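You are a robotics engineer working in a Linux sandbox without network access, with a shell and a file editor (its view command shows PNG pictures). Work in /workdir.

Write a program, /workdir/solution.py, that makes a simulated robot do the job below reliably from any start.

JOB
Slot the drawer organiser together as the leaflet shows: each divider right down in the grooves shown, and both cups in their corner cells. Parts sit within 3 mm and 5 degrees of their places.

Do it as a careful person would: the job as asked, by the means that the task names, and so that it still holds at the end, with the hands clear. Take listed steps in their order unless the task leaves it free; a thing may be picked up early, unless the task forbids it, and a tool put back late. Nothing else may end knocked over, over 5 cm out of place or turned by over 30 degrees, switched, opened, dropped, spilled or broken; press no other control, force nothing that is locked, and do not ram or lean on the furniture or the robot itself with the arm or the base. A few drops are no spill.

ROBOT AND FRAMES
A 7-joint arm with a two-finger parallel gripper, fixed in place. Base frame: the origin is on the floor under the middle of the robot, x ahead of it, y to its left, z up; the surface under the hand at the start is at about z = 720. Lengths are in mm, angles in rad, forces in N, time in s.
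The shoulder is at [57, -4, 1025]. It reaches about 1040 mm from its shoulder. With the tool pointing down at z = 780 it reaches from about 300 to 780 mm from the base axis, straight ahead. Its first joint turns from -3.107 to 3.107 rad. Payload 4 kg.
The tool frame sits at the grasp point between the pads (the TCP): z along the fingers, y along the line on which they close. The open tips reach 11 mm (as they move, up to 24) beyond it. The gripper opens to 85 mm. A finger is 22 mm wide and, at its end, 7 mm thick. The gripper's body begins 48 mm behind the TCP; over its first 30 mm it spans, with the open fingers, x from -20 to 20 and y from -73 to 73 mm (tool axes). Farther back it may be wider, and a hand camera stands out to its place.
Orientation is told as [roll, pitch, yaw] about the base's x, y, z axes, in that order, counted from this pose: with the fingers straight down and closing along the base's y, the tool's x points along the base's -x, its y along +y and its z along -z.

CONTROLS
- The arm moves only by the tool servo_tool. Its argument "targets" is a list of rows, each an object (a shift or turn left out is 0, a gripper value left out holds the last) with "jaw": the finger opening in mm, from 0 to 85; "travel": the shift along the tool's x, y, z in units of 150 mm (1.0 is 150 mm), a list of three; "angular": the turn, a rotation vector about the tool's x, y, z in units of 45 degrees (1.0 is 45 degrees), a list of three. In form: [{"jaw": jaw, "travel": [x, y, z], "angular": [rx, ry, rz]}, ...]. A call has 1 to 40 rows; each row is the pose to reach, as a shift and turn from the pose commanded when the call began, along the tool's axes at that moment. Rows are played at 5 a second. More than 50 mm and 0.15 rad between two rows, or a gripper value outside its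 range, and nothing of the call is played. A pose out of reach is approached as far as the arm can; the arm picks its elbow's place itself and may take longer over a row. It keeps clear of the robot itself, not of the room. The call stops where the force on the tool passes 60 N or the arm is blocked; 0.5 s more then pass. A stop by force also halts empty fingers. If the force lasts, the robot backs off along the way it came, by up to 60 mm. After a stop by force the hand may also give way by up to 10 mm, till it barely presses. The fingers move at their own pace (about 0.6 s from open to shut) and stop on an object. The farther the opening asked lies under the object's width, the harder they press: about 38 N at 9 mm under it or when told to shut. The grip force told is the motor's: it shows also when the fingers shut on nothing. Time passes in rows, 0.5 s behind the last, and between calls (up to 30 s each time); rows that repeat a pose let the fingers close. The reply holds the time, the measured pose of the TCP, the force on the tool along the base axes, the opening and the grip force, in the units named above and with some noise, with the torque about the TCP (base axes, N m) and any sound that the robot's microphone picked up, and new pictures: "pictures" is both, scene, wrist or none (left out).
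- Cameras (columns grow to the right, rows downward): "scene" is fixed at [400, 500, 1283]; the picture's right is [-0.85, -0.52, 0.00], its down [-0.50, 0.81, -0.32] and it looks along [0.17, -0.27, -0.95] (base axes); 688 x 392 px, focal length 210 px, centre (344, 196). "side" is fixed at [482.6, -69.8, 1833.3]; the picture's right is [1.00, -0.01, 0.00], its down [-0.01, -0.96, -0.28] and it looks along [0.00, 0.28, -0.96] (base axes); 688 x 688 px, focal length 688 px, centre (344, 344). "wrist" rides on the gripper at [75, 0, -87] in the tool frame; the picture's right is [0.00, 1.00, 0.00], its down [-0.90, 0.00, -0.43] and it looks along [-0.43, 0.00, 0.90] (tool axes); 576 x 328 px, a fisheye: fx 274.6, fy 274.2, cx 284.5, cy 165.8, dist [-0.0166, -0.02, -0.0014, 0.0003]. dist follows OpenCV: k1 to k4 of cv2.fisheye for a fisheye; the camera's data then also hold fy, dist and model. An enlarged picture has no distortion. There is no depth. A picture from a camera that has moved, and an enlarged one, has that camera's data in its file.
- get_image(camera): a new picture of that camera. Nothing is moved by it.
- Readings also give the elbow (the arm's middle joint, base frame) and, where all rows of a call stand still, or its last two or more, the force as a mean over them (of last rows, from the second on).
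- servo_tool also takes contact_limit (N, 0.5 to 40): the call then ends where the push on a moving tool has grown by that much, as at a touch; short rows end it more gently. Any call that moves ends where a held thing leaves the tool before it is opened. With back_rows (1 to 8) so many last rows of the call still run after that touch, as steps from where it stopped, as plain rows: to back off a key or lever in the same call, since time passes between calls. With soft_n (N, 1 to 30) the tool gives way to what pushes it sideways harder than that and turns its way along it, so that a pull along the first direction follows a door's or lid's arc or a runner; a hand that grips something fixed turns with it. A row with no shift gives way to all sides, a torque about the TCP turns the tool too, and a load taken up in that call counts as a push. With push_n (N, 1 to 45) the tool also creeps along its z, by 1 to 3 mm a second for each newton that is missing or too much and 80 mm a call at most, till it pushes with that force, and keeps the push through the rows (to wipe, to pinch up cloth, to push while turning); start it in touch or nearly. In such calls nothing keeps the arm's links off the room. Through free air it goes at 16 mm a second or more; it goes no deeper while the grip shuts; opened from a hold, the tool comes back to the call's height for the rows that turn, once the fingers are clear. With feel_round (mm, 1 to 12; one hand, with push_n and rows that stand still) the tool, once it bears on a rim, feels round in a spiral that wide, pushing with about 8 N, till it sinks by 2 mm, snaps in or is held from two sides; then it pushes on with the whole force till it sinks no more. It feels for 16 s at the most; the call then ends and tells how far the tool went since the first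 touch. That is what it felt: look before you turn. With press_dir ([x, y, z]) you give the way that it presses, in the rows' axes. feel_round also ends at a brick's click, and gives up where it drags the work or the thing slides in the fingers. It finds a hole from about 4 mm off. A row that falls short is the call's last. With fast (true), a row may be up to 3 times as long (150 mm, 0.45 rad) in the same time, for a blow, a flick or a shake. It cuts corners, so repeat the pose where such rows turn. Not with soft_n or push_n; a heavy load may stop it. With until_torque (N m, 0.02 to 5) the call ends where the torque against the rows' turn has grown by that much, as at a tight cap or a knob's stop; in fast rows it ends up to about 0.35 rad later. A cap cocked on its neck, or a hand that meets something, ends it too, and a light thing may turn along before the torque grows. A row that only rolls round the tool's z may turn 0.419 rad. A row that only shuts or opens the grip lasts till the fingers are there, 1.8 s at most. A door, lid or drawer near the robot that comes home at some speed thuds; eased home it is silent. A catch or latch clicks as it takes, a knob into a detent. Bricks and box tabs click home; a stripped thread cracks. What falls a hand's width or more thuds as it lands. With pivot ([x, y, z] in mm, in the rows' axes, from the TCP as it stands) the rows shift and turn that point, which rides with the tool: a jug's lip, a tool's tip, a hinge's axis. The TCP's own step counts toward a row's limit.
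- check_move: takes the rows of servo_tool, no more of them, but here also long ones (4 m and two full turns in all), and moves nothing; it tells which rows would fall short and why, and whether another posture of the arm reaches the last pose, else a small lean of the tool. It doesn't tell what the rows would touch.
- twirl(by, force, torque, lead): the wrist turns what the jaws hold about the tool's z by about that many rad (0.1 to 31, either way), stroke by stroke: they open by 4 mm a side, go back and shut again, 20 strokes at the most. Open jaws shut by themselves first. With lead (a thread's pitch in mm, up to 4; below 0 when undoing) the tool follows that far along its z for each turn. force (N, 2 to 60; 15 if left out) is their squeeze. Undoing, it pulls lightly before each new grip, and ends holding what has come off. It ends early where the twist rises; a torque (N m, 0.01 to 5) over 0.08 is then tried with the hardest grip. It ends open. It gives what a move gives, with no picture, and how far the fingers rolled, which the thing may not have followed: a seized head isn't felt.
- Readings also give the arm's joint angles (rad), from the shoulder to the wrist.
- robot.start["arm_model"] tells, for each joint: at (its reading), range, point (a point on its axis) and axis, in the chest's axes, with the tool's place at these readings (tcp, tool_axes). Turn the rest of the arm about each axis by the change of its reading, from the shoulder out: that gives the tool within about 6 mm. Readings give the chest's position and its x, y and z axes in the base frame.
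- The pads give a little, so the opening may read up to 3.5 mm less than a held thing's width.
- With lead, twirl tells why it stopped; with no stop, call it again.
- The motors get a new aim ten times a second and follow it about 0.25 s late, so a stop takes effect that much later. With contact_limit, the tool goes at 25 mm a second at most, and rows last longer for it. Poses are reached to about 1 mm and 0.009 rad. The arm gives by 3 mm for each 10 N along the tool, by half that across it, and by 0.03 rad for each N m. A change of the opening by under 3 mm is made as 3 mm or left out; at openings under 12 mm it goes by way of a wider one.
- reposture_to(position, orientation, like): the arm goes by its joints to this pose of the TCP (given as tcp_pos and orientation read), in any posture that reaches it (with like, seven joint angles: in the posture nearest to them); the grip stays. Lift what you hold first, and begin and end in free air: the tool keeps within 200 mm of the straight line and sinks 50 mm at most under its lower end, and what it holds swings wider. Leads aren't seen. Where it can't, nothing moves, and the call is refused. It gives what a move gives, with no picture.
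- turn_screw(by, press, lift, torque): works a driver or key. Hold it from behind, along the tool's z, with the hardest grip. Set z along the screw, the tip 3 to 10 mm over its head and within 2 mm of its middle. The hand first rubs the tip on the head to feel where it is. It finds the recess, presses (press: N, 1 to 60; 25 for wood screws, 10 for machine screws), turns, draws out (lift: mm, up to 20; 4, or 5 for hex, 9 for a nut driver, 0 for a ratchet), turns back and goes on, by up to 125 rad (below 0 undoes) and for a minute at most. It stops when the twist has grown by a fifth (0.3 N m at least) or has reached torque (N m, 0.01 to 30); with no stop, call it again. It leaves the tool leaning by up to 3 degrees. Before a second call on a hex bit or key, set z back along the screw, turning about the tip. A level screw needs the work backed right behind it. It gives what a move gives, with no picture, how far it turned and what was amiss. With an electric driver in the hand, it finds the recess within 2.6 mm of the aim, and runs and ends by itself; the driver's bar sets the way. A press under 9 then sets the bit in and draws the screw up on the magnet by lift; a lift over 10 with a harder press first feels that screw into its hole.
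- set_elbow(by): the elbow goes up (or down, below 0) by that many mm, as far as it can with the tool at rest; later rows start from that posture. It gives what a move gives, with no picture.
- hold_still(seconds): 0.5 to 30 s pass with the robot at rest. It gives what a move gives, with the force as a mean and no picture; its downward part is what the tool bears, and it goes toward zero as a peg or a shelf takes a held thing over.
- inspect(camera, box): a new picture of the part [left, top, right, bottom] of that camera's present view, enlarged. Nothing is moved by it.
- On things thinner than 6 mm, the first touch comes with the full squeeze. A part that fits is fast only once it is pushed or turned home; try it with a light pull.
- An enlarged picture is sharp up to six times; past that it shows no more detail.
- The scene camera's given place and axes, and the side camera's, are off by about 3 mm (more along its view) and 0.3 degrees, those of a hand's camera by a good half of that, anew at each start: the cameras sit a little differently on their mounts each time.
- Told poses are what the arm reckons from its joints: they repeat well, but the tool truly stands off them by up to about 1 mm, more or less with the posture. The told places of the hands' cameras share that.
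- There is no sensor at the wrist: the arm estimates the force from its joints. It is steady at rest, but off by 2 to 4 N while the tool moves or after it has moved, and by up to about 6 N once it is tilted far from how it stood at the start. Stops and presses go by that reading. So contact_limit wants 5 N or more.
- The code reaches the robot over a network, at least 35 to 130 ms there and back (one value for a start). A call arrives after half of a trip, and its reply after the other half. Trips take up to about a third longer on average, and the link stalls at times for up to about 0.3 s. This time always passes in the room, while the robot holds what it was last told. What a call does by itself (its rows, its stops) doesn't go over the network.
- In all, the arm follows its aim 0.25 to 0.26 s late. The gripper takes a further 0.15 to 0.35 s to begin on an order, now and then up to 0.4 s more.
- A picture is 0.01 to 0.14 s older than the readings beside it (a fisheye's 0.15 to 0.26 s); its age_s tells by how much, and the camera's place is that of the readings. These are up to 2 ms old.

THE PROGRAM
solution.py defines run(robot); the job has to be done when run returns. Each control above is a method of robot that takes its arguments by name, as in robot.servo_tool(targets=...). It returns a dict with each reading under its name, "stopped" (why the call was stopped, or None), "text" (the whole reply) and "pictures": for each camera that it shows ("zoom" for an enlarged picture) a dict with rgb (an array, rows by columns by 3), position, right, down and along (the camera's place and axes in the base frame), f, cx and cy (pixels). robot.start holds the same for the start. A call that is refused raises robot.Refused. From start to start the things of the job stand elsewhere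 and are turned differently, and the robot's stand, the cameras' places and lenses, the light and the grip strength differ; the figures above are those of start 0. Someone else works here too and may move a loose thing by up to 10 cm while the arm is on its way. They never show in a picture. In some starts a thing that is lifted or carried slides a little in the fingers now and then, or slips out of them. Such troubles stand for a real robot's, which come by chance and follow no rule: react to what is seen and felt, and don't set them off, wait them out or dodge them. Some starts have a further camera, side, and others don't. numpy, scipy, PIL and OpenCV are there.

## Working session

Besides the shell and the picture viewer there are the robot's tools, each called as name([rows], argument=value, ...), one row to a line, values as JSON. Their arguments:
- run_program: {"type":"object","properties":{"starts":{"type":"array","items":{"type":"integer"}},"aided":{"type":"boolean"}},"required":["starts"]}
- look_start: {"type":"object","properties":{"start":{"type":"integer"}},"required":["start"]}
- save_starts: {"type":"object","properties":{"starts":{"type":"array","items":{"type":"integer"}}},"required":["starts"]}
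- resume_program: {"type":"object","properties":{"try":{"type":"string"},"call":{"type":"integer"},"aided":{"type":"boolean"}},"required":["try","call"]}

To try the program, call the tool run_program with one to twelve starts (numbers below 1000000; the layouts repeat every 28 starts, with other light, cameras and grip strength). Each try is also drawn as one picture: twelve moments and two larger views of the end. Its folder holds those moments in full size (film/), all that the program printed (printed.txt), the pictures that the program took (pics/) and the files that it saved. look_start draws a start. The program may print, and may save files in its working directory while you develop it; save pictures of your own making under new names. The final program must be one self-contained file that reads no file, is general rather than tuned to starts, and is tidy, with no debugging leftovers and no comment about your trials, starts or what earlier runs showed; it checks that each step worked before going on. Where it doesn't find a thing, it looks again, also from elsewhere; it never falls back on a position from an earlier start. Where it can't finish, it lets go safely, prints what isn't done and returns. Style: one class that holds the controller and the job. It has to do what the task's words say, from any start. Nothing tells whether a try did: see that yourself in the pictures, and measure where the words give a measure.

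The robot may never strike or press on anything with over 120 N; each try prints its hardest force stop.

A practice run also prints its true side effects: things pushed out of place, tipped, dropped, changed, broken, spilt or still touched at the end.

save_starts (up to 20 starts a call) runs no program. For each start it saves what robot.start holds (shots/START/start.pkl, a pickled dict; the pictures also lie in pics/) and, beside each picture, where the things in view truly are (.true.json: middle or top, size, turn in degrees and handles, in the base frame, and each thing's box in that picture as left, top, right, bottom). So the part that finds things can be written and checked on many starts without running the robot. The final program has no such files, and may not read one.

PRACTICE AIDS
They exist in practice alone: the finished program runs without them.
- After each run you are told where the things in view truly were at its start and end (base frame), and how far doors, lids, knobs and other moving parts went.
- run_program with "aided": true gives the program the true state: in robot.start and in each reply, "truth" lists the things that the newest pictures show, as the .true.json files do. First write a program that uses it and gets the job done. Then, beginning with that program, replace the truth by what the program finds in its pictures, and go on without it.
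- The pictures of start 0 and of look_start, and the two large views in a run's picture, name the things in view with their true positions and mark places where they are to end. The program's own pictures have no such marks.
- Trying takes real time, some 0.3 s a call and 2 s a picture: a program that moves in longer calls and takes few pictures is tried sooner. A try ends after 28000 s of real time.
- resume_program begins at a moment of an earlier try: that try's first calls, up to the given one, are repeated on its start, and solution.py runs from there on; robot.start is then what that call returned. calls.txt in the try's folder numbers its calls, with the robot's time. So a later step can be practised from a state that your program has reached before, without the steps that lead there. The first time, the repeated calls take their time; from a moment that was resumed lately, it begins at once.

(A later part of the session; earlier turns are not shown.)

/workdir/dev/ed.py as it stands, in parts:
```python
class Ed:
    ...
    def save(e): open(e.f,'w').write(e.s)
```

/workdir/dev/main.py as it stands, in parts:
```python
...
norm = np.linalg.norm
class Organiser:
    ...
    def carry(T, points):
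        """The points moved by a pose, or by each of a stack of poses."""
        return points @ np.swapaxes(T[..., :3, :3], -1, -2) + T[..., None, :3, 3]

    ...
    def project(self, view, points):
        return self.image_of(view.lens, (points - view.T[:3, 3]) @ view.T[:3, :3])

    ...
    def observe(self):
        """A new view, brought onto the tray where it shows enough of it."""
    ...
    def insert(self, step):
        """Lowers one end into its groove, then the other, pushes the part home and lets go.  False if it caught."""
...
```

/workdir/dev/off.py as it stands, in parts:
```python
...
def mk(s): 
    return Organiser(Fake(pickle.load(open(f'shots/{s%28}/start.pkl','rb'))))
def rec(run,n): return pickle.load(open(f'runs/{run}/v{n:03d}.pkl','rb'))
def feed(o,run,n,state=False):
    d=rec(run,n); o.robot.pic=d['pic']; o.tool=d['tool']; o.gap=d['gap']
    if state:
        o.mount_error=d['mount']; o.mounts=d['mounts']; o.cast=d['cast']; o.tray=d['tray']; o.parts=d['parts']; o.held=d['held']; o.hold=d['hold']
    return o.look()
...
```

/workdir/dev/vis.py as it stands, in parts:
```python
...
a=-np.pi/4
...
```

View /workdir/v/a.png

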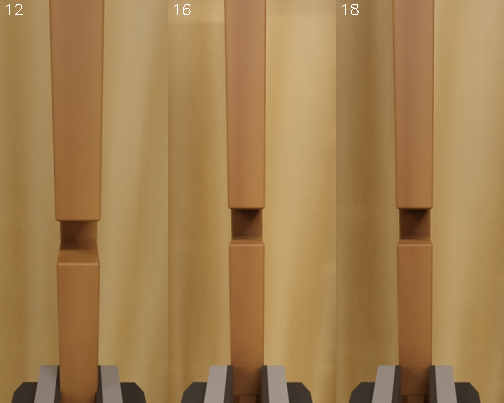

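```bash
cd /workdir
export OMP_NUM_THREADS=1 OPENBLAS_NUM_THREADS=1; python - <<'E'
import sys; sys.path.insert(0,'dev')
from off import *
d=rec('017_start155',21)
for t in d['truth']:
    if 'long' in str(t.get('name','')) or 'board' in str(t.get('name','')): print(t)
# rectified top view at holder height, late in a run (holders empty)
run='017_start146'; o=mk(146); 
xs,ys=np.meshgrid(np.arange(-420,420,0.6),np.arange(175,-175,-0.6)); out=np.zeros(xs.shape+(3,)); best=np.zeros(xs.shape)
for r,n in [('017_start146',n) for n in (69,70,72,73,75,76)]+[('017_start157',n) for n in (93,94,95)]:
    o=mk(int(r[-3:])); feed(o,r,n,True); v=o.observe(); P=o.carry(o.tray.T,np.stack([xs,ys,xs*0-33],-1).reshape(-1,3)); q=o.project(v,P).reshape(*xs.shape,2).astype(np.float32)
    w=cv2.remap(v.usable,q,None,0)/(1+norm(P[:,:2]-v.T[:2,3],axis=1).reshape(xs.shape)); im=cv2.remap(v.sharp,q,None,1); m=w>best; out[m]=im[m]; best=np.maximum(best,w)
out=out.astype(np.uint8)
for x in range(-400,401,50): cv2.putText(out,str(x),(int((x+420)/.6),12),0,.4,(255,255,255)); out[:20,int((x+420)/.6)]=255
for y in range(-150,151,50): cv2.putText(out,str(y),(0,int((175-y)/.6)),0,.4,(255,255,255)); out[int((175-y)/.6),:20]=255
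save('v/a.png',out)
E
```

```text
{'name': 'long divider', 'centre': [547.0, 277.0, 757.0], 'size': [345.0, 10.0, 40.0], 'yaw': -45.0, 'tilt': 0, 'foot_top_z': [737.0, 777.0]}
{'name': 'long divider', 'centre': [665.0, 395.0, 749.0], 'size': [345.0, 10.0, 40.0], 'yaw': -45.0, 'tilt': 90, 'foot_top_z': [744.0, 754.0]}
{'name': 'organiser kit board', 'centre': [569.0, 300.0, 732.0], 'size': [780.0, 286.0, 24.0], 'yaw': -45.0, 'tilt': 0, 'foot_top_z': [720.0, 744.0]}
```

View /workdir/v/a.png

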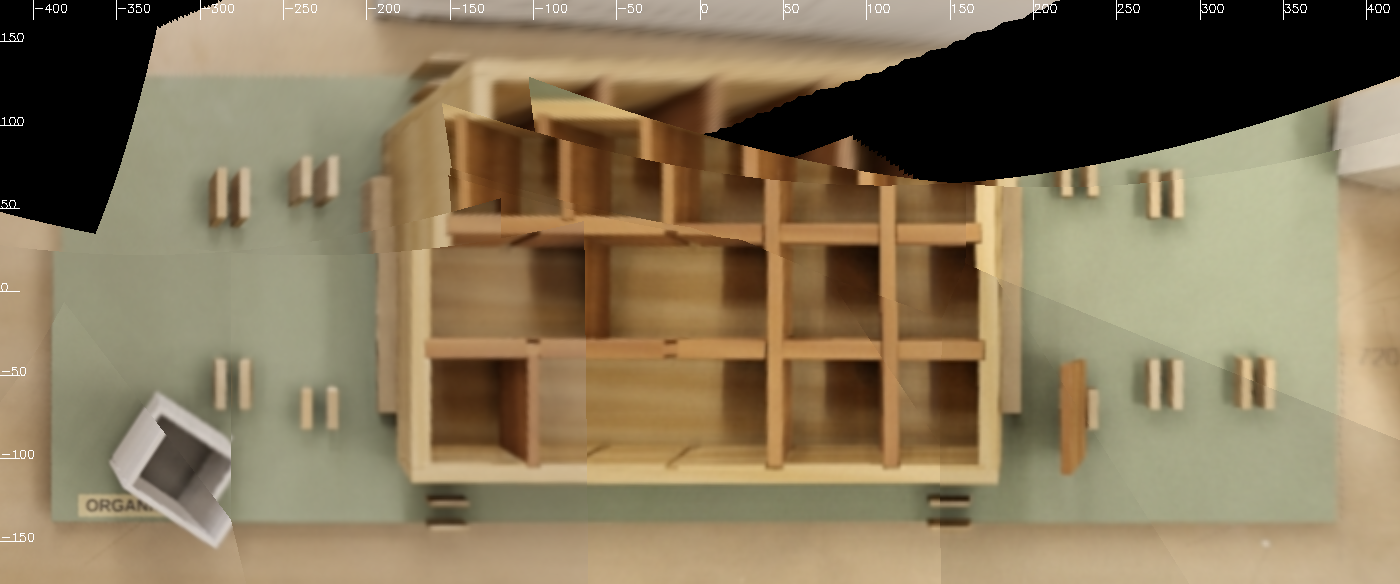

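```bash
cd /workdir; wc -l dev/main.py; sed -n 1,330p dev/main.py
```

```text
1049 dev/main.py
"""Slots the drawer organiser together: long, cross and short dividers, then the cups.

Things are found by matching box models of the kit to the edges in the hand camera's pictures.
Poses are 4 x 4 matrices in mm.  A thing's frame sits in the middle of its top, x along its length.
"""
from itertools import product
from types import SimpleNamespace as Record

import cv2
import numpy as np
from scipy.ndimage import gaussian_filter1d
from scipy.spatial.transform import Rotation

QUARTER = np.pi / 2
inv = np.linalg.inv
norm = np.linalg.norm


class Organiser:
    SIZE = {'tray': (360, 208, 45), 'long': (345, 10, 40), 'cross': (192, 8, 40),
            'short': (60, 6, 40), 'cup': (52, 52, 54)}
    GROOVES = ((-115, 3.45), (-60, 3.45), (-5, 3.45), (50.2, 4.7), (112.1, 4.7))   # place, half width
    RAIL = 33.0                              # the long dividers' distance from the tray's middle
    BOARD_TINT = (-0.015, -0.21)             # log red / green and log blue / green in white light
    FLOOR, BOARD_TOP, BENCH = -40, -45, -57  # heights from the tray's rim
    RIM = 777                                # about where the rim is in the base frame

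    # The leaflet's steps in the tray's frame (x towards the wide grooves): kind, x, y, turn.
    PLAN = (('long', 0, -33, 0), ('long', 0, 33, 0),
            ('cross', 50.2, 0, QUARTER), ('cross', 112.1, 0, QUARTER),
            ('short', -115, 66.2, QUARTER), ('short', -60, 66.2, QUARTER), ('short', -5, 66.2, QUARTER),
            ('short', -60, 0, QUARTER), ('short', -115, -66.2, QUARTER),
            ('cup', 143.1, 66, 0), ('cup', 143.1, -66, 0))
    # The kit board's holders: the first places to look for a divider.
    HOLDERS = (('long', 0, 134, 0), ('long', 0, -134, 0),
               ('cross', -228, 0, QUARTER), ('cross', 228, 0, QUARTER),
               ('short', -280, 60, QUARTER), ('short', -280, -54.5, QUARTER), ('short', 280, 60, QUARTER),
               ('short', 280, -54.5, QUARTER), ('short', 335, -54.5, QUARTER))
    # Going in, how far a part's second end trails the first, and how far the part sways to find its grooves.
    ENTRY = {'long': (14, 2), 'cross': (12, 1.7), 'short': (9, 1.4), 'cup': (7, 1.4)}
    FREE_SPOTS = ((-345, -100), (-345, -50), (-345, 0), (-345, 50), (-345, 100), (345, 15), (345, 60), (345, 105))

    SHOULDER = np.array([60.0, 0.0, 1025.0])
    HAND_LENGTH, ARM_LENGTH = 309.5, 722.0   # wrist centre to TCP; usable shoulder to wrist centre
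    DOWN = np.diag([-1.0, 1.0, -1.0, 1.0])
    VIEW_SIGMA = (0.3, 0.3, 0.3, 0.001, 0.001, 0.001)

    def __init__(self, robot):
        self.robot = robot
        self.note(robot.start)
        self.aim = self.tool
        self.models = {kind: self.build_model(kind) for kind in self.SIZE}
        self.random = np.random.default_rng(0)
        self.mount_error = np.eye(4)
        self.mounts = []
        self.cast = np.zeros(2)
        self.tray = None
        self.parts = []
        self.missed = (0, 0)                 # where a part last went missing, in the tray's frame
        self.held = None
        self.hold = np.eye(4)                # the held part's pose in the tool's frame
        self.first_hold = np.eye(4)          # the same, as it was picked
        self.drift = np.eye(4)               # takes the arm's told poses to where the last view shows them

    # ------------------------------------------------------------------ geometry

    @staticmethod
    def pose(x=0.0, y=0.0, z=0.0, rx=0.0, ry=0.0, rz=0.0):
        T = np.eye(4)
        T[:3, :3] = Rotation.from_rotvec([rx, ry, rz]).as_matrix()
        T[:3, 3] = x, y, z
        return T

    @staticmethod
    def poses(twists):
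        T = np.tile(np.eye(4), (len(twists), 1, 1))
        T[:, :3, :3] = Rotation.from_rotvec(twists[:, 3:]).as_matrix()
        T[:, :3, 3] = twists[:, :3]
        return T

    @staticmethod
    def twist(T):
        return np.r_[T[:3, 3], Rotation.from_matrix(T[:3, :3]).as_rotvec()]

    @staticmethod
    def carry(T, points):
        """The points moved by a pose, or by each of a stack of poses."""
        return points @ np.swapaxes(T[..., :3, :3], -1, -2) + T[..., None, :3, 3]

    @staticmethod
    def inside(boxes, points, margin=0.0):
        p = points[:, None]
        return ((p > boxes[:, :, 0] - margin) & (p < boxes[:, :, 1] + margin)).all(2).any(1)

    @staticmethod
    def corners(box):
        return np.array(np.meshgrid(*box)).reshape(3, -1).T

    @staticmethod
    def between(half, gaps):
        """The stretches of -half .. half that the gaps (middle, half width) leave."""
        ends = [-half] + [mid + side * width for mid, width in gaps for side in (-1, 1)] + [half]
        return list(zip(ends[::2], ends[1::2]))

    def block(self, kind):
        length, width, height = self.SIZE[kind]
        return [(-length / 2, length / 2), (-width / 2, width / 2), (-height, 0)]

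    def boxes(self, kind):
        x, y, z = self.block(kind)
        if kind == 'tray':
            rails = [(-self.RAIL, 5.55), (self.RAIL, 5.55)]
            boxes = [[x, y, (z[0], self.FLOOR)]]
            for side in (-1, 1):
                boxes += [[x, (side * 96.7, side * y[1]), z], [(side * 172.8, side * x[1]), y, z]]
                boxes += [[rib, (side * 94, side * 97), z] for rib in self.between(173, self.GROOVES)]
                boxes += [[(side * 170.1, side * 173), rib, z] for rib in self.between(97, rails)]
        elif kind == 'long':
            boxes = [[stretch, y, z] for stretch in self.between(x[1], self.GROOVES)]
            boxes += [[(mid - w, mid + w), (-2.65, 2.65), z] for mid, w in self.GROOVES[:3]]
            boxes += [[(mid - w, mid + w), y, (z[0], z[0] / 2)] for mid, w in self.GROOVES[3:]]
        elif kind == 'cross':
            boxes = [[leg, y, z] for leg in self.between(x[1], [(-self.RAIL, 5.75), (self.RAIL, 5.75)])]
            boxes += [[x, y, (z[0] / 2, 0)]]
        elif kind == 'cup':
            boxes = [[x, y, (z[0], z[0] + 3)]]
            for wall in ((x[0], x[0] + 3), (x[1] - 3, x[1])):
                boxes += [[x, wall, z], [wall, y, z]]
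        else:
            boxes = [[x, y, z]]
        return np.sort(np.array(boxes, float), axis=2)

    def edges(self, boxes, spacing, bevel=0.13):
        """Points on the convex edges of a union of boxes, with each edge's direction and two face normals."""
        axes = np.eye(3)
        rows = []
        for box in boxes:
            for a in range(3):
                b, c = (a + 1) % 3, (a + 2) % 3
                length = box[a, 1] - box[a, 0]
                count = int(np.ceil(spacing(length)))
                for share in (np.arange(count) + 0.5) / count:
                    for i, j in np.ndindex(2, 2):
                        point = axes[a] * (box[a, 0] + share * length) + axes[b] * box[b, i] + axes[c] * box[c, j]
                        rows.append((point, axes[a], axes[b] * (2 * i - 1), axes[c] * (2 * j - 1)))
        point, way, n1, n2 = np.array(rows).transpose(1, 0, 2)
        filled = sum(self.inside(boxes, point + 0.05 * (i * n1 + j * n2) + 0.013 * way).astype(int)
                     for i in (-1, 1) for j in (-1, 1))
        keep = filled == 1
        return Record(point=(point - bevel * (n1 + n2))[keep], way=way[keep], n1=n1[keep], n2=n2[keep])

    def build_model(self, kind):
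        boxes, block = self.boxes(kind), np.array([self.block(kind)], float)
        outline = self.edges(block, lambda length: length ** 0.5 / 1.5)
        if kind in ('cup', 'tray'):
            rim = (outline.point[:, 2] > -1) & (outline.way[:, 2] == 0)
            wall = 3 if kind == 'cup' else 10
            up = np.tile([0.0, 0.0, 1.0], (rim.sum(), 1))
            inner = outline.point[rim] - (wall - 0.26) * (outline.n1 + outline.n2 - [0, 0, 1])[rim]
            for name, more in (('point', inner), ('way', outline.way[rim]), ('n1', up), ('n2', up)):
                setattr(outline, name, np.r_[getattr(outline, name), more])
        core = block[0, :, 0] + np.random.default_rng(1).uniform(0.12, 0.88, (24, 3)) * self.SIZE[kind]
        if kind == 'cup':
            core = inner + 1.5 * (inner / np.abs(inner).max(1, keepdims=True))
        edges = self.edges(boxes, lambda length: length / 2.5, 0.13 if kind in ('cup', 'tray') else 0.04)
        return Record(boxes=boxes, edges=edges, outline=outline, core=core)

    @staticmethod
    def tip_length(gap):
        return 24 - (gap / 2 - 5) ** 2 / 108

    def hand_boxes(self, gap):
        half, tip = gap / 2, self.tip_length(gap)
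        finger = [((-11, 11), (half, half + 7), (tip - 38, tip)),
                  ((-11, 11), (half + 7, half + 14), (tip - 38, tip - 12)),
                  ((-14, 14), (half + 2, half + 22), (tip - 48, tip - 28)),
                  ((-19, 19), (half + 1, half + 33), (tip - 62, tip - 42)),
                  ((-20, 20), (half + 20, min(half + 48, 73)), (-78, tip - 56))]
        boxes = [(x, (side * y[0], side * y[1]), z) for x, y, z in finger for side in (-1, 1)]
        boxes += [((-20, 20), (-73, 73), (-85, -50)), ((-58, 43), (-45, 45), (-260, -82)),
                  ((43, 98), (-45, 45), (-170, -80))]
        return np.sort(np.array(boxes, float), axis=2)

    # ------------------------------------------------------------------ arm

    def note(self, reply):
        self.reply = reply
        self.tool = self.DOWN.copy()
        self.tool[:3, :3] = Rotation.from_euler('xyz', reply['orientation']).as_matrix() @ self.DOWN[:3, :3]
        self.tool[:3, 3] = reply['tcp_pos']
        self.gap = reply['finger_gap']

    def play(self, path, jaw=None, **options):
        """Runs the tool through the poses, one a row.  False if it was stopped."""
        for first in range(0, len(path), 24):
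            rows = []
            for T in path[first:first + 24]:
                step = self.twist(inv(self.aim) @ T)
                rows.append({'travel': list(step[:3] / 150), 'angular': list(step[3:] / (np.pi / 4))})
                if jaw is not None:
                    rows[-1]['jaw'] = float(jaw)
            self.note(self.robot.servo_tool(targets=rows, pictures='none', **options))
            self.aim = self.tool if self.reply['stopped'] else T
            if self.reply['stopped']:
                return False
        return True

    def bearing(self, T):
        x, y = T[:2, 3] - self.SHOULDER[:2]
        return np.arctan2(y, x)

    @staticmethod
    def heading(T):
        """The tool's turn about the vertical, whatever its lean."""
        return np.arctan2(-T[0, 1] - T[1, 0], T[1, 1] - T[0, 0])

    def wrist_angle(self, T):
        """About what the last joint reads at that pose."""
        return (self.heading(T) - self.bearing(T)) % (2 * np.pi) - np.pi

    def stretch(self, T):
        return norm(T[:3, 3] - self.HAND_LENGTH * T[:3, 2] - self.SHOULDER)

    def within_reach(self, T):
        """The pose, drawn towards the robot as far as it would straighten the elbow."""
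        arm = (T[:3, 3] - self.HAND_LENGTH * T[:3, 2] - self.SHOULDER)[:2]
        return self.pose(*(-arm / norm(arm) * max(self.stretch(T) - self.ARM_LENGTH - 6, 0))) @ T

    def line(self, start, goal, step):
        """Poses from start to goal, easing in and out, turning the way that the last joint allows."""
        turn = (self.heading(goal) - self.heading(start) + np.pi) % (2 * np.pi) - np.pi
        last_joint = self.reply['joint angles'][6] + turn - self.bearing(goal) + self.bearing(start)
        turn += 2 * np.pi * round((self.wrist_angle(goal) - last_joint) / (2 * np.pi)) * (abs(turn) > 0.3)
        lean = self.twist(inv(self.pose(rz=turn) @ start) @ goal)[3:]
        count = int(np.ceil(1.5 * max(norm(goal[:3, 3] - start[:3, 3]) / step,
                                      (abs(turn) + norm(lean)) / 0.14, 0.1)))
        path = []
        for share in np.arange(1, count + 1) / count:
            share = share * share * (3 - 2 * share)
            T = self.pose(rz=share * turn) @ start @ self.pose(0, 0, 0, *(share * lean))
            T[:3, 3] = start[:3, 3] + share * (goal[:3, 3] - start[:3, 3])
            path.append(T)
        return path

    def move(self, *goals, jaw=None, step=45):
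        """Through free air by way of the goals.  False if it was stopped."""
        self.aim = self.tool
        path = []
        for goal in goals:
            path += self.line(path[-1] if path else self.aim, goal, step)
        return self.play([self.within_reach(T) for T in path + [goals[-1]]], jaw)

    def feel(self, goal, force):
        """Slowly towards the goal, ending at a touch.  True if it got there."""
        return self.play(self.line(self.aim, goal, 6), contact_limit=force)

    def grip(self, jaw):
        self.play([self.aim] * 3, jaw)

    def raised(self, T, height):
        return self.pose(z=height) @ T

    def lowest(self, T):
        """The height of the lowest point of the hand and its load, with the tool at that pose."""
        points = self.corners([(-11, 11), (-self.gap / 2 - 7, self.gap / 2 + 7), (0, 24)])
        if self.held:
            points = np.r_[points, self.carry(self.hold, self.corners(self.block(self.held.kind)))]
        return self.carry(T, points)[:, 2].min()

    def twisted(self):
        """True in a posture that leaves some joint too little room for the job."""
        _, shoulder, upper_arm, _, forearm, wrist, _ = self.reply['joint angles']
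        return min(shoulder, wrist) < 0 or max(abs(upper_arm), abs(forearm)) > QUARTER

    def unwind(self, bearing):
        """High up and near the robot, takes the posture that suits the job."""
        high = lambda angle, turn: self.pose(rz=angle) @ self.pose(480, 0, 1090, rz=turn) @ self.DOWN
        goal = high(bearing, np.pi)
        if self.twisted():
            self.move(high(self.bearing(self.tool), self.heading(self.tool) - self.bearing(self.tool)))
        if self.twisted():
            try:
                self.note(self.robot.reposture_to(position=list(goal[:3, 3]), orientation=[0, 0, self.heading(goal)],
                                                  like=[bearing, 0.3, 0, 1.4, 0, 1.4, 0]))
            except self.robot.Refused:
                pass
        self.move(goal)

    def travel(self, goal, jaw=None):
        """Up, across above the kit, and down to the goal.  False if it was stopped."""
        start = self.tool
        if norm(goal[:2, 3] - start[:2, 3]) < 12 and norm(self.twist(inv(start) @ goal)[3:]) < 0.2:
            return self.move(goal, jaw=jaw, step=20)
        level = self.RIM + 32 + (0.08 * self.SIZE[self.held.kind][0] if self.held else 0)
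        rise, drop = (max(level - self.lowest(T), 0) for T in (start, goal))
        if rise > 1 and not self.move(self.raised(start, rise), step=25):
            return False
        if self.twisted() and goal[2, 2] < -0.8:
            self.unwind(self.bearing(goal))
        goals = [self.raised(goal, drop), goal] if drop > 1 else [goal]
        return self.move(*goals, jaw=jaw, step=30 if self.held else 45)

    def told(self, T):
        """The pose to ask of the arm for the tool to stand at T as the views show things."""
        return inv(self.drift) @ T

    # ------------------------------------------------------------------ pictures

    def make_view(self, picture):
        told = np.eye(4)
        told[:3] = np.stack([picture[key] for key in ('right', 'down', 'along', 'position')], axis=1)
        told[:3, :3] = Rotation.from_matrix(told[:3, :3]).as_matrix()
        rgb = np.asarray(picture['rgb'], np.float32)
        light = np.log(cv2.GaussianBlur(rgb, (0, 0), 0.8) + 4)
        height, width = rgb.shape[:2]
        view = Record(told=told, T=told, lens=picture, sharp=cv2.GaussianBlur(rgb, (0, 0), 0.6),
                      tint=light[..., ::2] - light[..., 1:2], usable=np.zeros((height, width), np.uint8))
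        view.usable[3:-3, 3:-3] = 1
        gx, gy = (cv2.Sobel(np.log(view.sharp + 20), cv2.CV_32F, *order) / 8 for order in ((1, 0), (0, 1)))
        xx, yy, xy = (gx * gx).sum(2), (gy * gy).sum(2), (gx * gy).sum(2)
        view.field = np.dstack([xx - yy, 2 * xy]) / (xx + yy + 0.035 ** 2)[..., None]
        return view

    def look(self, box=None):
        """A picture from the hand camera, or that box of it enlarged, with the hand and dark corners masked."""
        if box:
            view = self.make_view(self.robot.inspect(camera='wrist', box=box)['pictures']['zoom'])
        else:
            view = self.make_view(self.robot.get_image(camera='wrist')['pictures']['wrist'])
        self.mounts.append(self.twist(inv(self.tool) @ view.told))
```

```bash
cd /workdir; sed -n 330,700p dev/main.py
```

```text
        self.mounts.append(self.twist(inv(self.tool) @ view.told))
        turn = Rotation.from_rotvec(np.array(self.mounts)[:, 3:]).mean().as_rotvec()
        view.tool = view.told @ inv(self.pose(*np.mean(self.mounts, axis=0)[:3], *turn))
        view.T = view.told @ self.mount_error
        rows, columns = np.indices(view.usable.shape)
        if not box:
            view.usable[np.hypot(rows - rows.mean(), columns - columns.mean()) > 0.485 * columns.shape[1]] = 0
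        hand = np.zeros_like(view.usable)
        for piece in [*self.hand_boxes(self.gap)[:10], ((-20, 20), (-20, 20), (-60, -50 if self.gap > 15 else -10))]:
            self.paint(hand, view, self.carry(view.tool, self.corners(piece)))
        view.usable[cv2.dilate(hand, np.ones((7, 7), np.uint8)) > 0] = 0
        return view

    @staticmethod
    def image_of(lens, points):
        """Pixels of points that are given in the camera's frame."""
        x, y, z = np.moveaxis(points, -1, 0)
        if 'dist' in lens:
            radius = np.hypot(x, y) + 1e-9
            angle = np.minimum(np.arctan2(radius, z), 1.5)
            scale = angle * np.polyval(np.r_[lens['dist'][::-1], 1], angle * angle) / radius
        else:
            scale = 1 / np.maximum(z, 1)
        return np.stack([lens['cx'] + lens['f'] * scale * x,
                         lens['cy'] + lens.get('fy', lens['f']) * scale * y], axis=-1)

    def project(self, view, points):
        return self.image_of(view.lens, (points - view.T[:3, 3]) @ view.T[:3, :3])

    @staticmethod
    def sample(image, pixels):
        """The image at the nearest pixels; beyond its border, at the border."""
        columns, rows = np.moveaxis(np.rint(pixels).astype(int), -1, 0)
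        return image[np.clip(rows, 0, image.shape[0] - 1), np.clip(columns, 0, image.shape[1] - 1)]

    def paint(self, mask, view, points):
        cv2.fillConvexPoly(mask, cv2.convexHull(np.rint(self.project(view, points)).astype(np.int32)), 1)

    def cover(self, view, things, margin):
        """The pixels that these things take up."""
        mask = np.zeros_like(view.usable)
        for thing in things:
            for box in self.models[thing.kind].boxes[thing.kind == 'tray':]:
                cuts = np.linspace(*box[0], int((box[0, 1] - box[0, 0]) / 50) + 2)
                for piece in zip(cuts, cuts[1:]):
                    self.paint(mask, view, self.carry(thing.T, self.corners([piece, box[1], box[2]])))
        return cv2.dilate(mask, np.ones((2 * margin + 1,) * 2, np.uint8)) > 0

    def colour(self, view, kind):
        """How much each pixel looks like the tray's yellow, the cups' white or the dividers' brown, from 0 to 1."""
        red, blue = np.moveaxis(view.tint - self.cast, -1, 0)
        if kind == 'tray':
            lit = (view.usable > 0) & (view.sharp.min(2) > 25)
            low, high = np.percentile((red - blue)[lit], (50, 85))
            return np.clip((red - blue - low) / (high - low + 1e-3), 0, 1) * lit
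        if kind == 'cup':
            return cv2.dilate(np.clip((blue - 0.6 * np.abs(red - 0.02) + 0.19) / 0.06, 0, 1), np.ones((3, 3), np.uint8))
        return np.clip((red + 0.3 * blue - 0.075) / 0.05, 0, 1)

    # ------------------------------------------------------------------ fitting

    def in_sight(self, view, thing):
        """Indices of the thing's edge points that the view shows."""
        edges = self.models[thing.kind].edges
        points = self.carry(thing.T, edges.point)
        chosen = np.flatnonzero(self.sample(view.usable, self.project(view, points)))
        for other in [self.tray] + self.parts + [thing]:
            start = self.carry(inv(other.T), points[chosen])
            ray = self.carry(inv(other.T), view.T[None, :3, 3]) - start
            ray = ray / norm(ray, axis=1, keepdims=True) + 1e-9
            boxes = self.models[other.kind].boxes + np.array([0.2, -0.2])
            ends = (boxes - start[:, None, :, None]) / ray[:, None, :, None]
            chosen = chosen[~(ends.max(3).min(2) > np.maximum(ends.min(3).max(2), 0)).any(1)]
        return chosen

    def match(self, view, thing, chosen, reach):
        """Seeks each edge point's edge in the picture, up to reach pixels across it.

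        Gives the offsets, their weights, and their slopes for twists of the thing and of the camera."""
        edges = self.models[thing.kind].edges
        to_camera = inv(view.T) @ thing.T
        points = self.carry(to_camera, edges.point[chosen])
        pixels = self.image_of(view.lens, points)
        zoom = view.lens['f'] / 275
        slopes = np.stack([self.image_of(view.lens, points + 0.01 * e) - pixels for e in np.eye(3)], axis=2) / 0.01 / zoom
        along = np.einsum('nij,nj->ni', slopes, edges.way[chosen] @ to_camera[:3, :3].T)
        length = norm(along, axis=1)
        along /= length[:, None] + 1e-9
        across = along[:, ::-1] * [-1, 1]
        steps = np.arange(-reach - 1, reach + 1.01, 0.25)

        def scan(image, shifts):
            grids = [pixels[:, None] + zoom * (shift * along[:, None] + steps[:, None] * across[:, None]) for shift in shifts]
            return np.mean([cv2.remap(image, grid.astype(np.float32), None, cv2.INTER_CUBIC) for grid in grids], axis=0)

        profile = scan(view.sharp, (-0.8, 0.8))
        if zoom > 2:                         # rounded edges are shaded; the hue changes right at the outline
            profile = np.dstack([profile, 300 * scan(view.tint, (-2, -1, 0, 1, 2))[..., 0]])
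        push = np.einsum('ni,nij->nj', across, slopes)
        own = push @ to_camera[:3, :3]
        change = profile[:, 4:] - profile[:, :-4]
        rise = norm(change, axis=2)
        if thing.kind in ('tray', 'cup'):    # a rim is brighter than what lies beside it
            normal = (edges.n1 + edges.n2)[chosen]
            outwards = (own * normal)[:, :2].sum(1) * (normal[:, 2] > 0)
            rise[change.sum(2) * outwards[:, None] > 0] = 0
        before, rise, after, steps = rise[:, :-2], rise[:, 1:-1], rise[:, 2:], steps[3:-3]
        merit = np.where((rise > before) & (rise >= after), rise, 0) * np.exp(-(steps / reach) ** 2)
        best = np.arange(len(chosen)), merit.argmax(1)
        offset = steps[best[1]] + (before - after)[best] / (8 * (before + after - 2 * rise)[best] - 1e-6)
        weight = np.clip((rise[best] - 4) / 16, 0, 1) * (merit[best] > 0) * np.clip(length * 2.5, 0, 1)
        return (np.clip(offset, -reach - 1, reach + 1), weight,
                np.c_[own, np.cross(edges.point[chosen], own)], -np.c_[push, np.cross(points, push)])

    def fit(self, views, free, anchors=(), view_sigma=None, mount_sigma=None, reaches=(4, 2.5, 1.5, 1.5)):
        """Moves the free things (thing, sigmas) till their edges lie on those in the views.

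        With view_sigma each camera pose gives too, and with mount_sigma the camera's place on the hand.
        Each thing gets a quality: the share of its edges in sight that were met."""
        things = [thing for thing, _ in free] + list(anchors)
        movers = things[:len(free)] + list(views)
        sigmas = [sigma for _, sigma in free] + [view_sigma] * len(views) + [mount_sigma]
        stiffness = np.concatenate([np.full(6, 1e14) if s is None else np.array(s, float) ** -2 for s in sigmas])
        starts = [mover.T for mover in movers]
        state = np.zeros(len(stiffness))
        sight = [(v, t, self.in_sight(view, thing)) for v, view in enumerate(views) for t, thing in enumerate(things)]
        sight = [entry for entry in sight if len(entry[2])]
        for thing in things:
            thing.quality, thing.seen = 0.0, 0
        if not sight:
            return
        for reach in reaches:
            rows = []
            for v, t, chosen in sight:
                offset, weight, by_thing, by_camera = self.match(views[v], things[t], chosen, reach)
                slopes = np.zeros((len(chosen), len(sigmas), 6))
                slopes[:, len(free) + v] = slopes[:, -1] = by_camera
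                if t < len(free):
                    slopes[:, t] = by_thing
                rows.append((offset, weight, slopes.reshape(len(chosen), -1), np.full(len(chosen), t)))
            offset, weight, slopes, owner = (np.concatenate(column) for column in zip(*rows))
            trust = weight = weight * (1.5 / reach) ** 2
            for _ in range(5):
                weighted = slopes.T * trust
                step = np.linalg.solve(weighted @ slopes + np.diag(stiffness), weighted @ offset - stiffness * state)
                miss = offset - slopes @ step
                trust = weight / (1 + (miss / (0.3 * reach)) ** 2)
            state += step
            changes = self.poses(state.reshape(-1, 6))
            for i, mover in enumerate(movers):
                mover.T = starts[i] @ (changes[i] if i < len(free) else changes[-1] @ changes[i])
        self.mount_error = self.mount_error @ changes[-1]
        for t, thing in enumerate(things):
            mine = owner == t
            thing.seen = int(mine.sum())
            met = ((np.abs(miss) < 0.7) & (weight > 0.1))[mine]
            ways = self.models[thing.kind].edges.way[np.concatenate([np.zeros(0, int)] + [c for _, i, c in sight if i == t])]
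            lengthwise = ways[:, 0] != 0
            thing.quality = (met.sum() + 4 * met[~lengthwise].sum()) / max(len(met) + 4 * (~lengthwise).sum(), 1)

    def likeness(self, kind, candidates, layers):
        """How well each candidate pose's outline lies on edges, and its body on the right colour."""
        model = self.models[kind]
        outline = model.outline
        edge = edges_seen = body = body_seen = 0
        for view, field, colour in layers:
            to_camera = inv(view.T) @ candidates
            points = self.carry(to_camera, outline.point)
            pixels = self.image_of(view.lens, points)
            x, y = np.moveaxis(self.image_of(view.lens, self.carry(to_camera, outline.point + outline.way)) - pixels, -1, 0)
            ray = inv(to_camera)[:, None, :3, 3] - outline.point
            shown = (((ray * outline.n1).sum(2) > 0) | ((ray * outline.n2).sum(2) > 0)) * self.sample(view.usable, pixels)
            found = self.sample(field, pixels)
            edge += (shown * ((y * y - x * x) * found[..., 0] - 2 * x * y * found[..., 1]) / (x * x + y * y + 0.01)).sum(1)
            edges_seen += shown.sum(1)
            pixels = self.image_of(view.lens, self.carry(to_camera, model.core))
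            shown = self.sample(view.usable, pixels)
            body += (shown * self.sample(colour, pixels)).sum(1)
            body_seen += shown.sum(1)
        return edge / (edges_seen + 0.15 * len(outline.point)) + 0.5 * body / (body_seen + 3)

    def climb(self, kind, seeds, views, spread, colours, keep):
        """Random hill climbing from the best seeds, coarse to fine.  Gives poses, best first."""
        for blur, scale, count in ((3, 1, keep), (2, 0.6, keep // 2), (1.2, 0.3, keep // 4), (0.6, 0.12, keep // 8)):
            layers = [(view, cv2.GaussianBlur(view.field, (0, 0), blur) * (1 + 0.4 * blur), colour)
                      for view, colour in zip(views, colours)]
            scores = np.concatenate([self.likeness(kind, seeds[i:i + 2000], layers) for i in range(0, len(seeds), 2000)])
            order = np.argsort(-scores)[:max(count, 1)]
            seeds, scores = seeds[order], scores[order]
            tries = max(24, 300 // len(seeds))
            for _ in range(4):
                twists = self.random.normal(size=(len(seeds) * tries, 6)) * spread * scale
                twists *= self.random.uniform(size=twists.shape) < 0.6
                twists[::tries] = 0
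                trials = np.repeat(seeds, tries, axis=0) @ self.poses(twists)
                scores = self.likeness(kind, trials, layers).reshape(-1, tries)
                seeds = trials[scores.argmax(1) + tries * np.arange(len(seeds))]
                scores = scores.max(1)
        return seeds[np.argsort(-scores)]

    # ------------------------------------------------------------------ finding the tray

    def spot_tray(self, views):
        """The likeliest pose of the tray anywhere before the robot, its y pointing away from the robot."""
        seeds = self.poses(self.random.uniform([150, -700, self.RIM, 0, 0, 0], [850, 700, self.RIM, 0, 0, np.pi], (25000, 6)))
        colours = [self.colour(view, 'tray') for view in views]
        T = self.climb('tray', seeds, views, np.array([14, 14, 3, 0, 0, 0.07]), colours, keep=160)[0]
        return T if T[:2, 1] @ T[:2, 3] > 0 else T @ self.pose(rz=np.pi)

    def over(self, x, y, height, turn):
        """The tool pointing down over a place in the tray's frame; at turn 0 the camera is on its -x side."""
        return self.tray.T @ self.pose(x, y, height, rz=turn) @ self.DOWN

    def viewpoint(self, x, y, height, turn):
        """The same, swung about that place towards the robot till it is in reach."""
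        T, place = self.over(x, y, height, turn), self.pose(*self.over(x, y, 0, 0)[:3, 3])
        swing = place @ self.pose(rz=self.bearing(place)) @ self.pose(ry=-0.03) @ self.pose(rz=-self.bearing(place)) @ inv(place)
        for _ in range(30):
            if self.stretch(T) < self.ARM_LENGTH - 20:
                break
            T = swing @ T
        return T

    def find_tray(self):
        likely = self.bearing(self.spot_tray([self.make_view(self.robot.start['pictures']['scene']), self.look()]))
        self.unwind(likely)
        for bearing in (likely, 0.5, 0, 1, -0.5, -1):
            self.move(self.pose(rz=bearing) @ self.pose(560, 0, 1080, rz=np.pi) @ self.DOWN @ self.pose(ry=0.25), jaw=85)
            view = self.look()
            self.tray = Record(kind='tray', T=self.spot_tray([view]))
            self.fit([view], [(self.tray, (9, 9, 9, 1e-5, 1e-5, 0.05))])
            if self.tray.quality > 0.4:
                return
        raise RuntimeError('the tray was not found')

    def survey(self):
        """Views from several sides fix the tray and the camera's place on the hand, and show the parts."""
        views = []
        for x, y, height, turn in ((0, 50, 250, -QUARTER), (230, 60, 160, -QUARTER), (130, 0, 160, np.pi),
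                                   (-130, 0, 160, np.pi), (-230, 60, 160, -QUARTER)):
            self.move(self.viewpoint(x, y, height, turn), jaw=85)
            views.append(self.look())
        self.calibrate(views)
        self.balance(views)
        self.find_parts(views)

    def calibrate(self, views):
        """Fits the tray and the camera's mount; the uneven grooves tell which way round the tray is."""
        guess, fits = self.pose(z=self.RIM - self.tray.T[2, 3]) @ self.tray.T, []
        for turn in (0, np.pi):
            for shift in ((0, 0), (3, 0), (-3, 0), (0, 3), (0, -3)):
                self.tray.T, self.mount_error = guess @ self.pose(*shift, rz=turn), np.eye(4)
                for view in views:
                    view.T = view.told
                self.fit(views, [(self.tray, (9, 9, 0.3, 1e-5, 1e-5, 0.05))], view_sigma=self.VIEW_SIGMA,
                         mount_sigma=(2, 2, 2, 0.004, 0.004, 0.004), reaches=(6, 4, 2.5, 1.5, 1.5))
                fits.append((self.tray.quality, self.tray.T, self.mount_error, [view.T for view in views]))
        self.tray.quality, self.tray.T, self.mount_error, cameras = max(fits, key=lambda fit: fit[0])
        for view, T in zip(views, cameras):
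            view.T = T
        if self.tray.quality < 0.5:
            raise RuntimeError('the tray does not look as expected')

    def balance(self, views):
        """Reads the camera's colour cast off the bare board."""
        bare = self.carry(self.tray.T, np.array([(side * x, y, self.BOARD_TOP) for side in (-1, 1)
                                                 for x in range(260, 380, 10) for y in (-125, -115, -5, 5, 115)]))
        tints = []
        for view in views:
            pixels = self.project(view, bare)
            tints += list(self.sample(view.tint, pixels)[self.sample(view.usable, pixels) > 0])
        self.cast = np.median(tints, axis=0) - self.BOARD_TINT

    # ------------------------------------------------------------------ finding the parts

    def colour_share(self, part, views):
        shares = []
        for view in views:
            pixels = self.project(view, self.carry(part.T, self.models[part.kind].core))
            shares += list(self.sample(self.colour(view, part.kind), pixels)[self.sample(view.usable, pixels) > 0])
        return sum(shares) / (len(shares) + 1)

    def refine(self, part, views, sigma, shifts=(0,)):
        """Fits the part from some places along its length, a long one both ways round.  True if it is there."""
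        start, fits = part.T, []
        for shift in shifts:
            for turn in (0, np.pi)[:1 + (part.kind == 'long')]:
                part.T = start @ self.pose(shift, rz=turn)
                self.fit(views, [(part, sigma)])
                fits.append((part.quality, part.T))
            if max(quality for quality, _ in fits) > 0.8:
                break
        part.quality, part.T = max(fits, key=lambda fit: fit[0])
        if part.quality > (0.6 if part.kind == 'cup' else 0.48) and part.seen > 20 and self.colour_share(part, views) > 0.5:
            return True
        part.T = start
        return False

    def seek_in(self, kind, views, colours, middle):
        """The best fit of a part that stands within 100 mm of that place in the tray's frame, or None."""
        places = np.r_[middle, -25] + self.random.uniform(-1, 1, (5000, 3)) * [100, 100, 0]
        votes = seen = 0
        for view, colour in zip(views, colours):
            pixels = self.project(view, self.carry(self.tray.T, places))
            shown = self.sample(view.usable, pixels).astype(int)
            filled = cv2.dilate(colour, np.ones((31, 31) if kind == 'cup' else (3, 3), np.uint8))
            votes, seen = votes + shown * self.sample(filled, pixels), seen + shown
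        places = places[votes > 0.6 * seen]
        if len(places) < 10:
            return None
        twists = np.zeros((6000, 6))
        twists[:, :2] = self.random.choice(places, len(twists))[:, :2]
        twists[:, 2] = self.random.choice([self.BOARD_TOP, self.BENCH], len(twists)) + self.SIZE[kind][2]
        twists[:, 5] = self.random.uniform(-np.pi, np.pi, len(twists))
        seeds = self.tray.T @ self.poses(twists)
        if kind == 'cup':
            tilts = self.random.normal(size=twists.shape) * [0, 0, 0, 0.15, 0.15, 0]
            seeds = seeds @ self.pose(z=-27) @ self.poses(tilts) @ self.pose(z=27)
            spread, sigma = (5, 5, 5, 0.12, 0.12, 0.15), (3, 3, 3, 0.1, 0.1, 0.1)
        else:
            spread, sigma = (8, 4, 2, 0, 0, 8 / self.SIZE[kind][0]), (5, 3, 2, 0.01, 0.01, 0.05)
        found = []
        for T in self.climb(kind, seeds, views, np.array(spread), colours, keep=64):
            part = Record(kind=kind, T=T, step=None)
            if all(norm(T[:3, 3] - other.T[:3, 3]) > 15 for other in self.parts) and self.refine(part, views, sigma, (0, -4, 4)):
                found.append(part)
        return max(found, key=lambda part: part.quality, default=None)

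    def seek(self, kind, views, near):
        """A part of that kind that is not known yet, sought outwards from a place in the tray's frame, or None."""
        colours = [self.colour(view, kind) * ~self.cover(view, self.parts, 2) for view in views]
        tiles = [near] + sorted(((x, y) for x in range(-450, 451, 180) for y in (-170, 0, 170)),
                                key=lambda tile: norm(np.subtract(tile, near)))
        for middle in tiles:
            part = self.seek_in(kind, views, colours, middle)
            if part:
                self.parts.append(part)
                return part
        return None

    def find_parts(self, views):
        empty = []
        for kind, x, y, turn in self.HOLDERS:
            part = Record(kind=kind, T=self.tray.T @ self.pose(x, y, self.BOARD_TOP + 40, rz=turn), step=None)
            if self.refine(part, views, (3, 2, 0.5, 0.005, 0.005, 0.02)):
                self.parts.append(part)
            else:
                empty.append((kind, (x, y)))
        for kind, near in empty + [('cup', (-370, 60)), ('cup', (370, 60))]:
            self.seek(kind, views, near)

    def observe(self):
        """A new view, brought onto the tray where it shows enough of it."""
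        view = self.look()
        expected = view.T
        if self.held:
            self.held.T = view.tool @ self.hold
        self.fit([view], [], [self.tray], view_sigma=(0.5, 0.5, 0.5, 0.001, 0.001, 0.001))
        if self.tray.quality < 0.4 or self.tray.seen < 120:
            view.T = expected
        self.drift = view.T @ inv(expected)
        self.aim = self.tool = view.tool
        return view

    def search(self, kind):
        """Looks again for a part, first round the place where one went missing, then all over the kit."""
        x, y = self.missed
        for places in ([(x - 50, y), (x + 50, y)], [(-300, 40), (0, 40), (300, 40)], [(300, -90), (0, -90), (-300, -90)]):
            views = []
            for px, py in places:
                self.travel(self.viewpoint(np.clip(px, -430, 380), np.clip(py, -150, 60), 170, -QUARTER), jaw=85)
```

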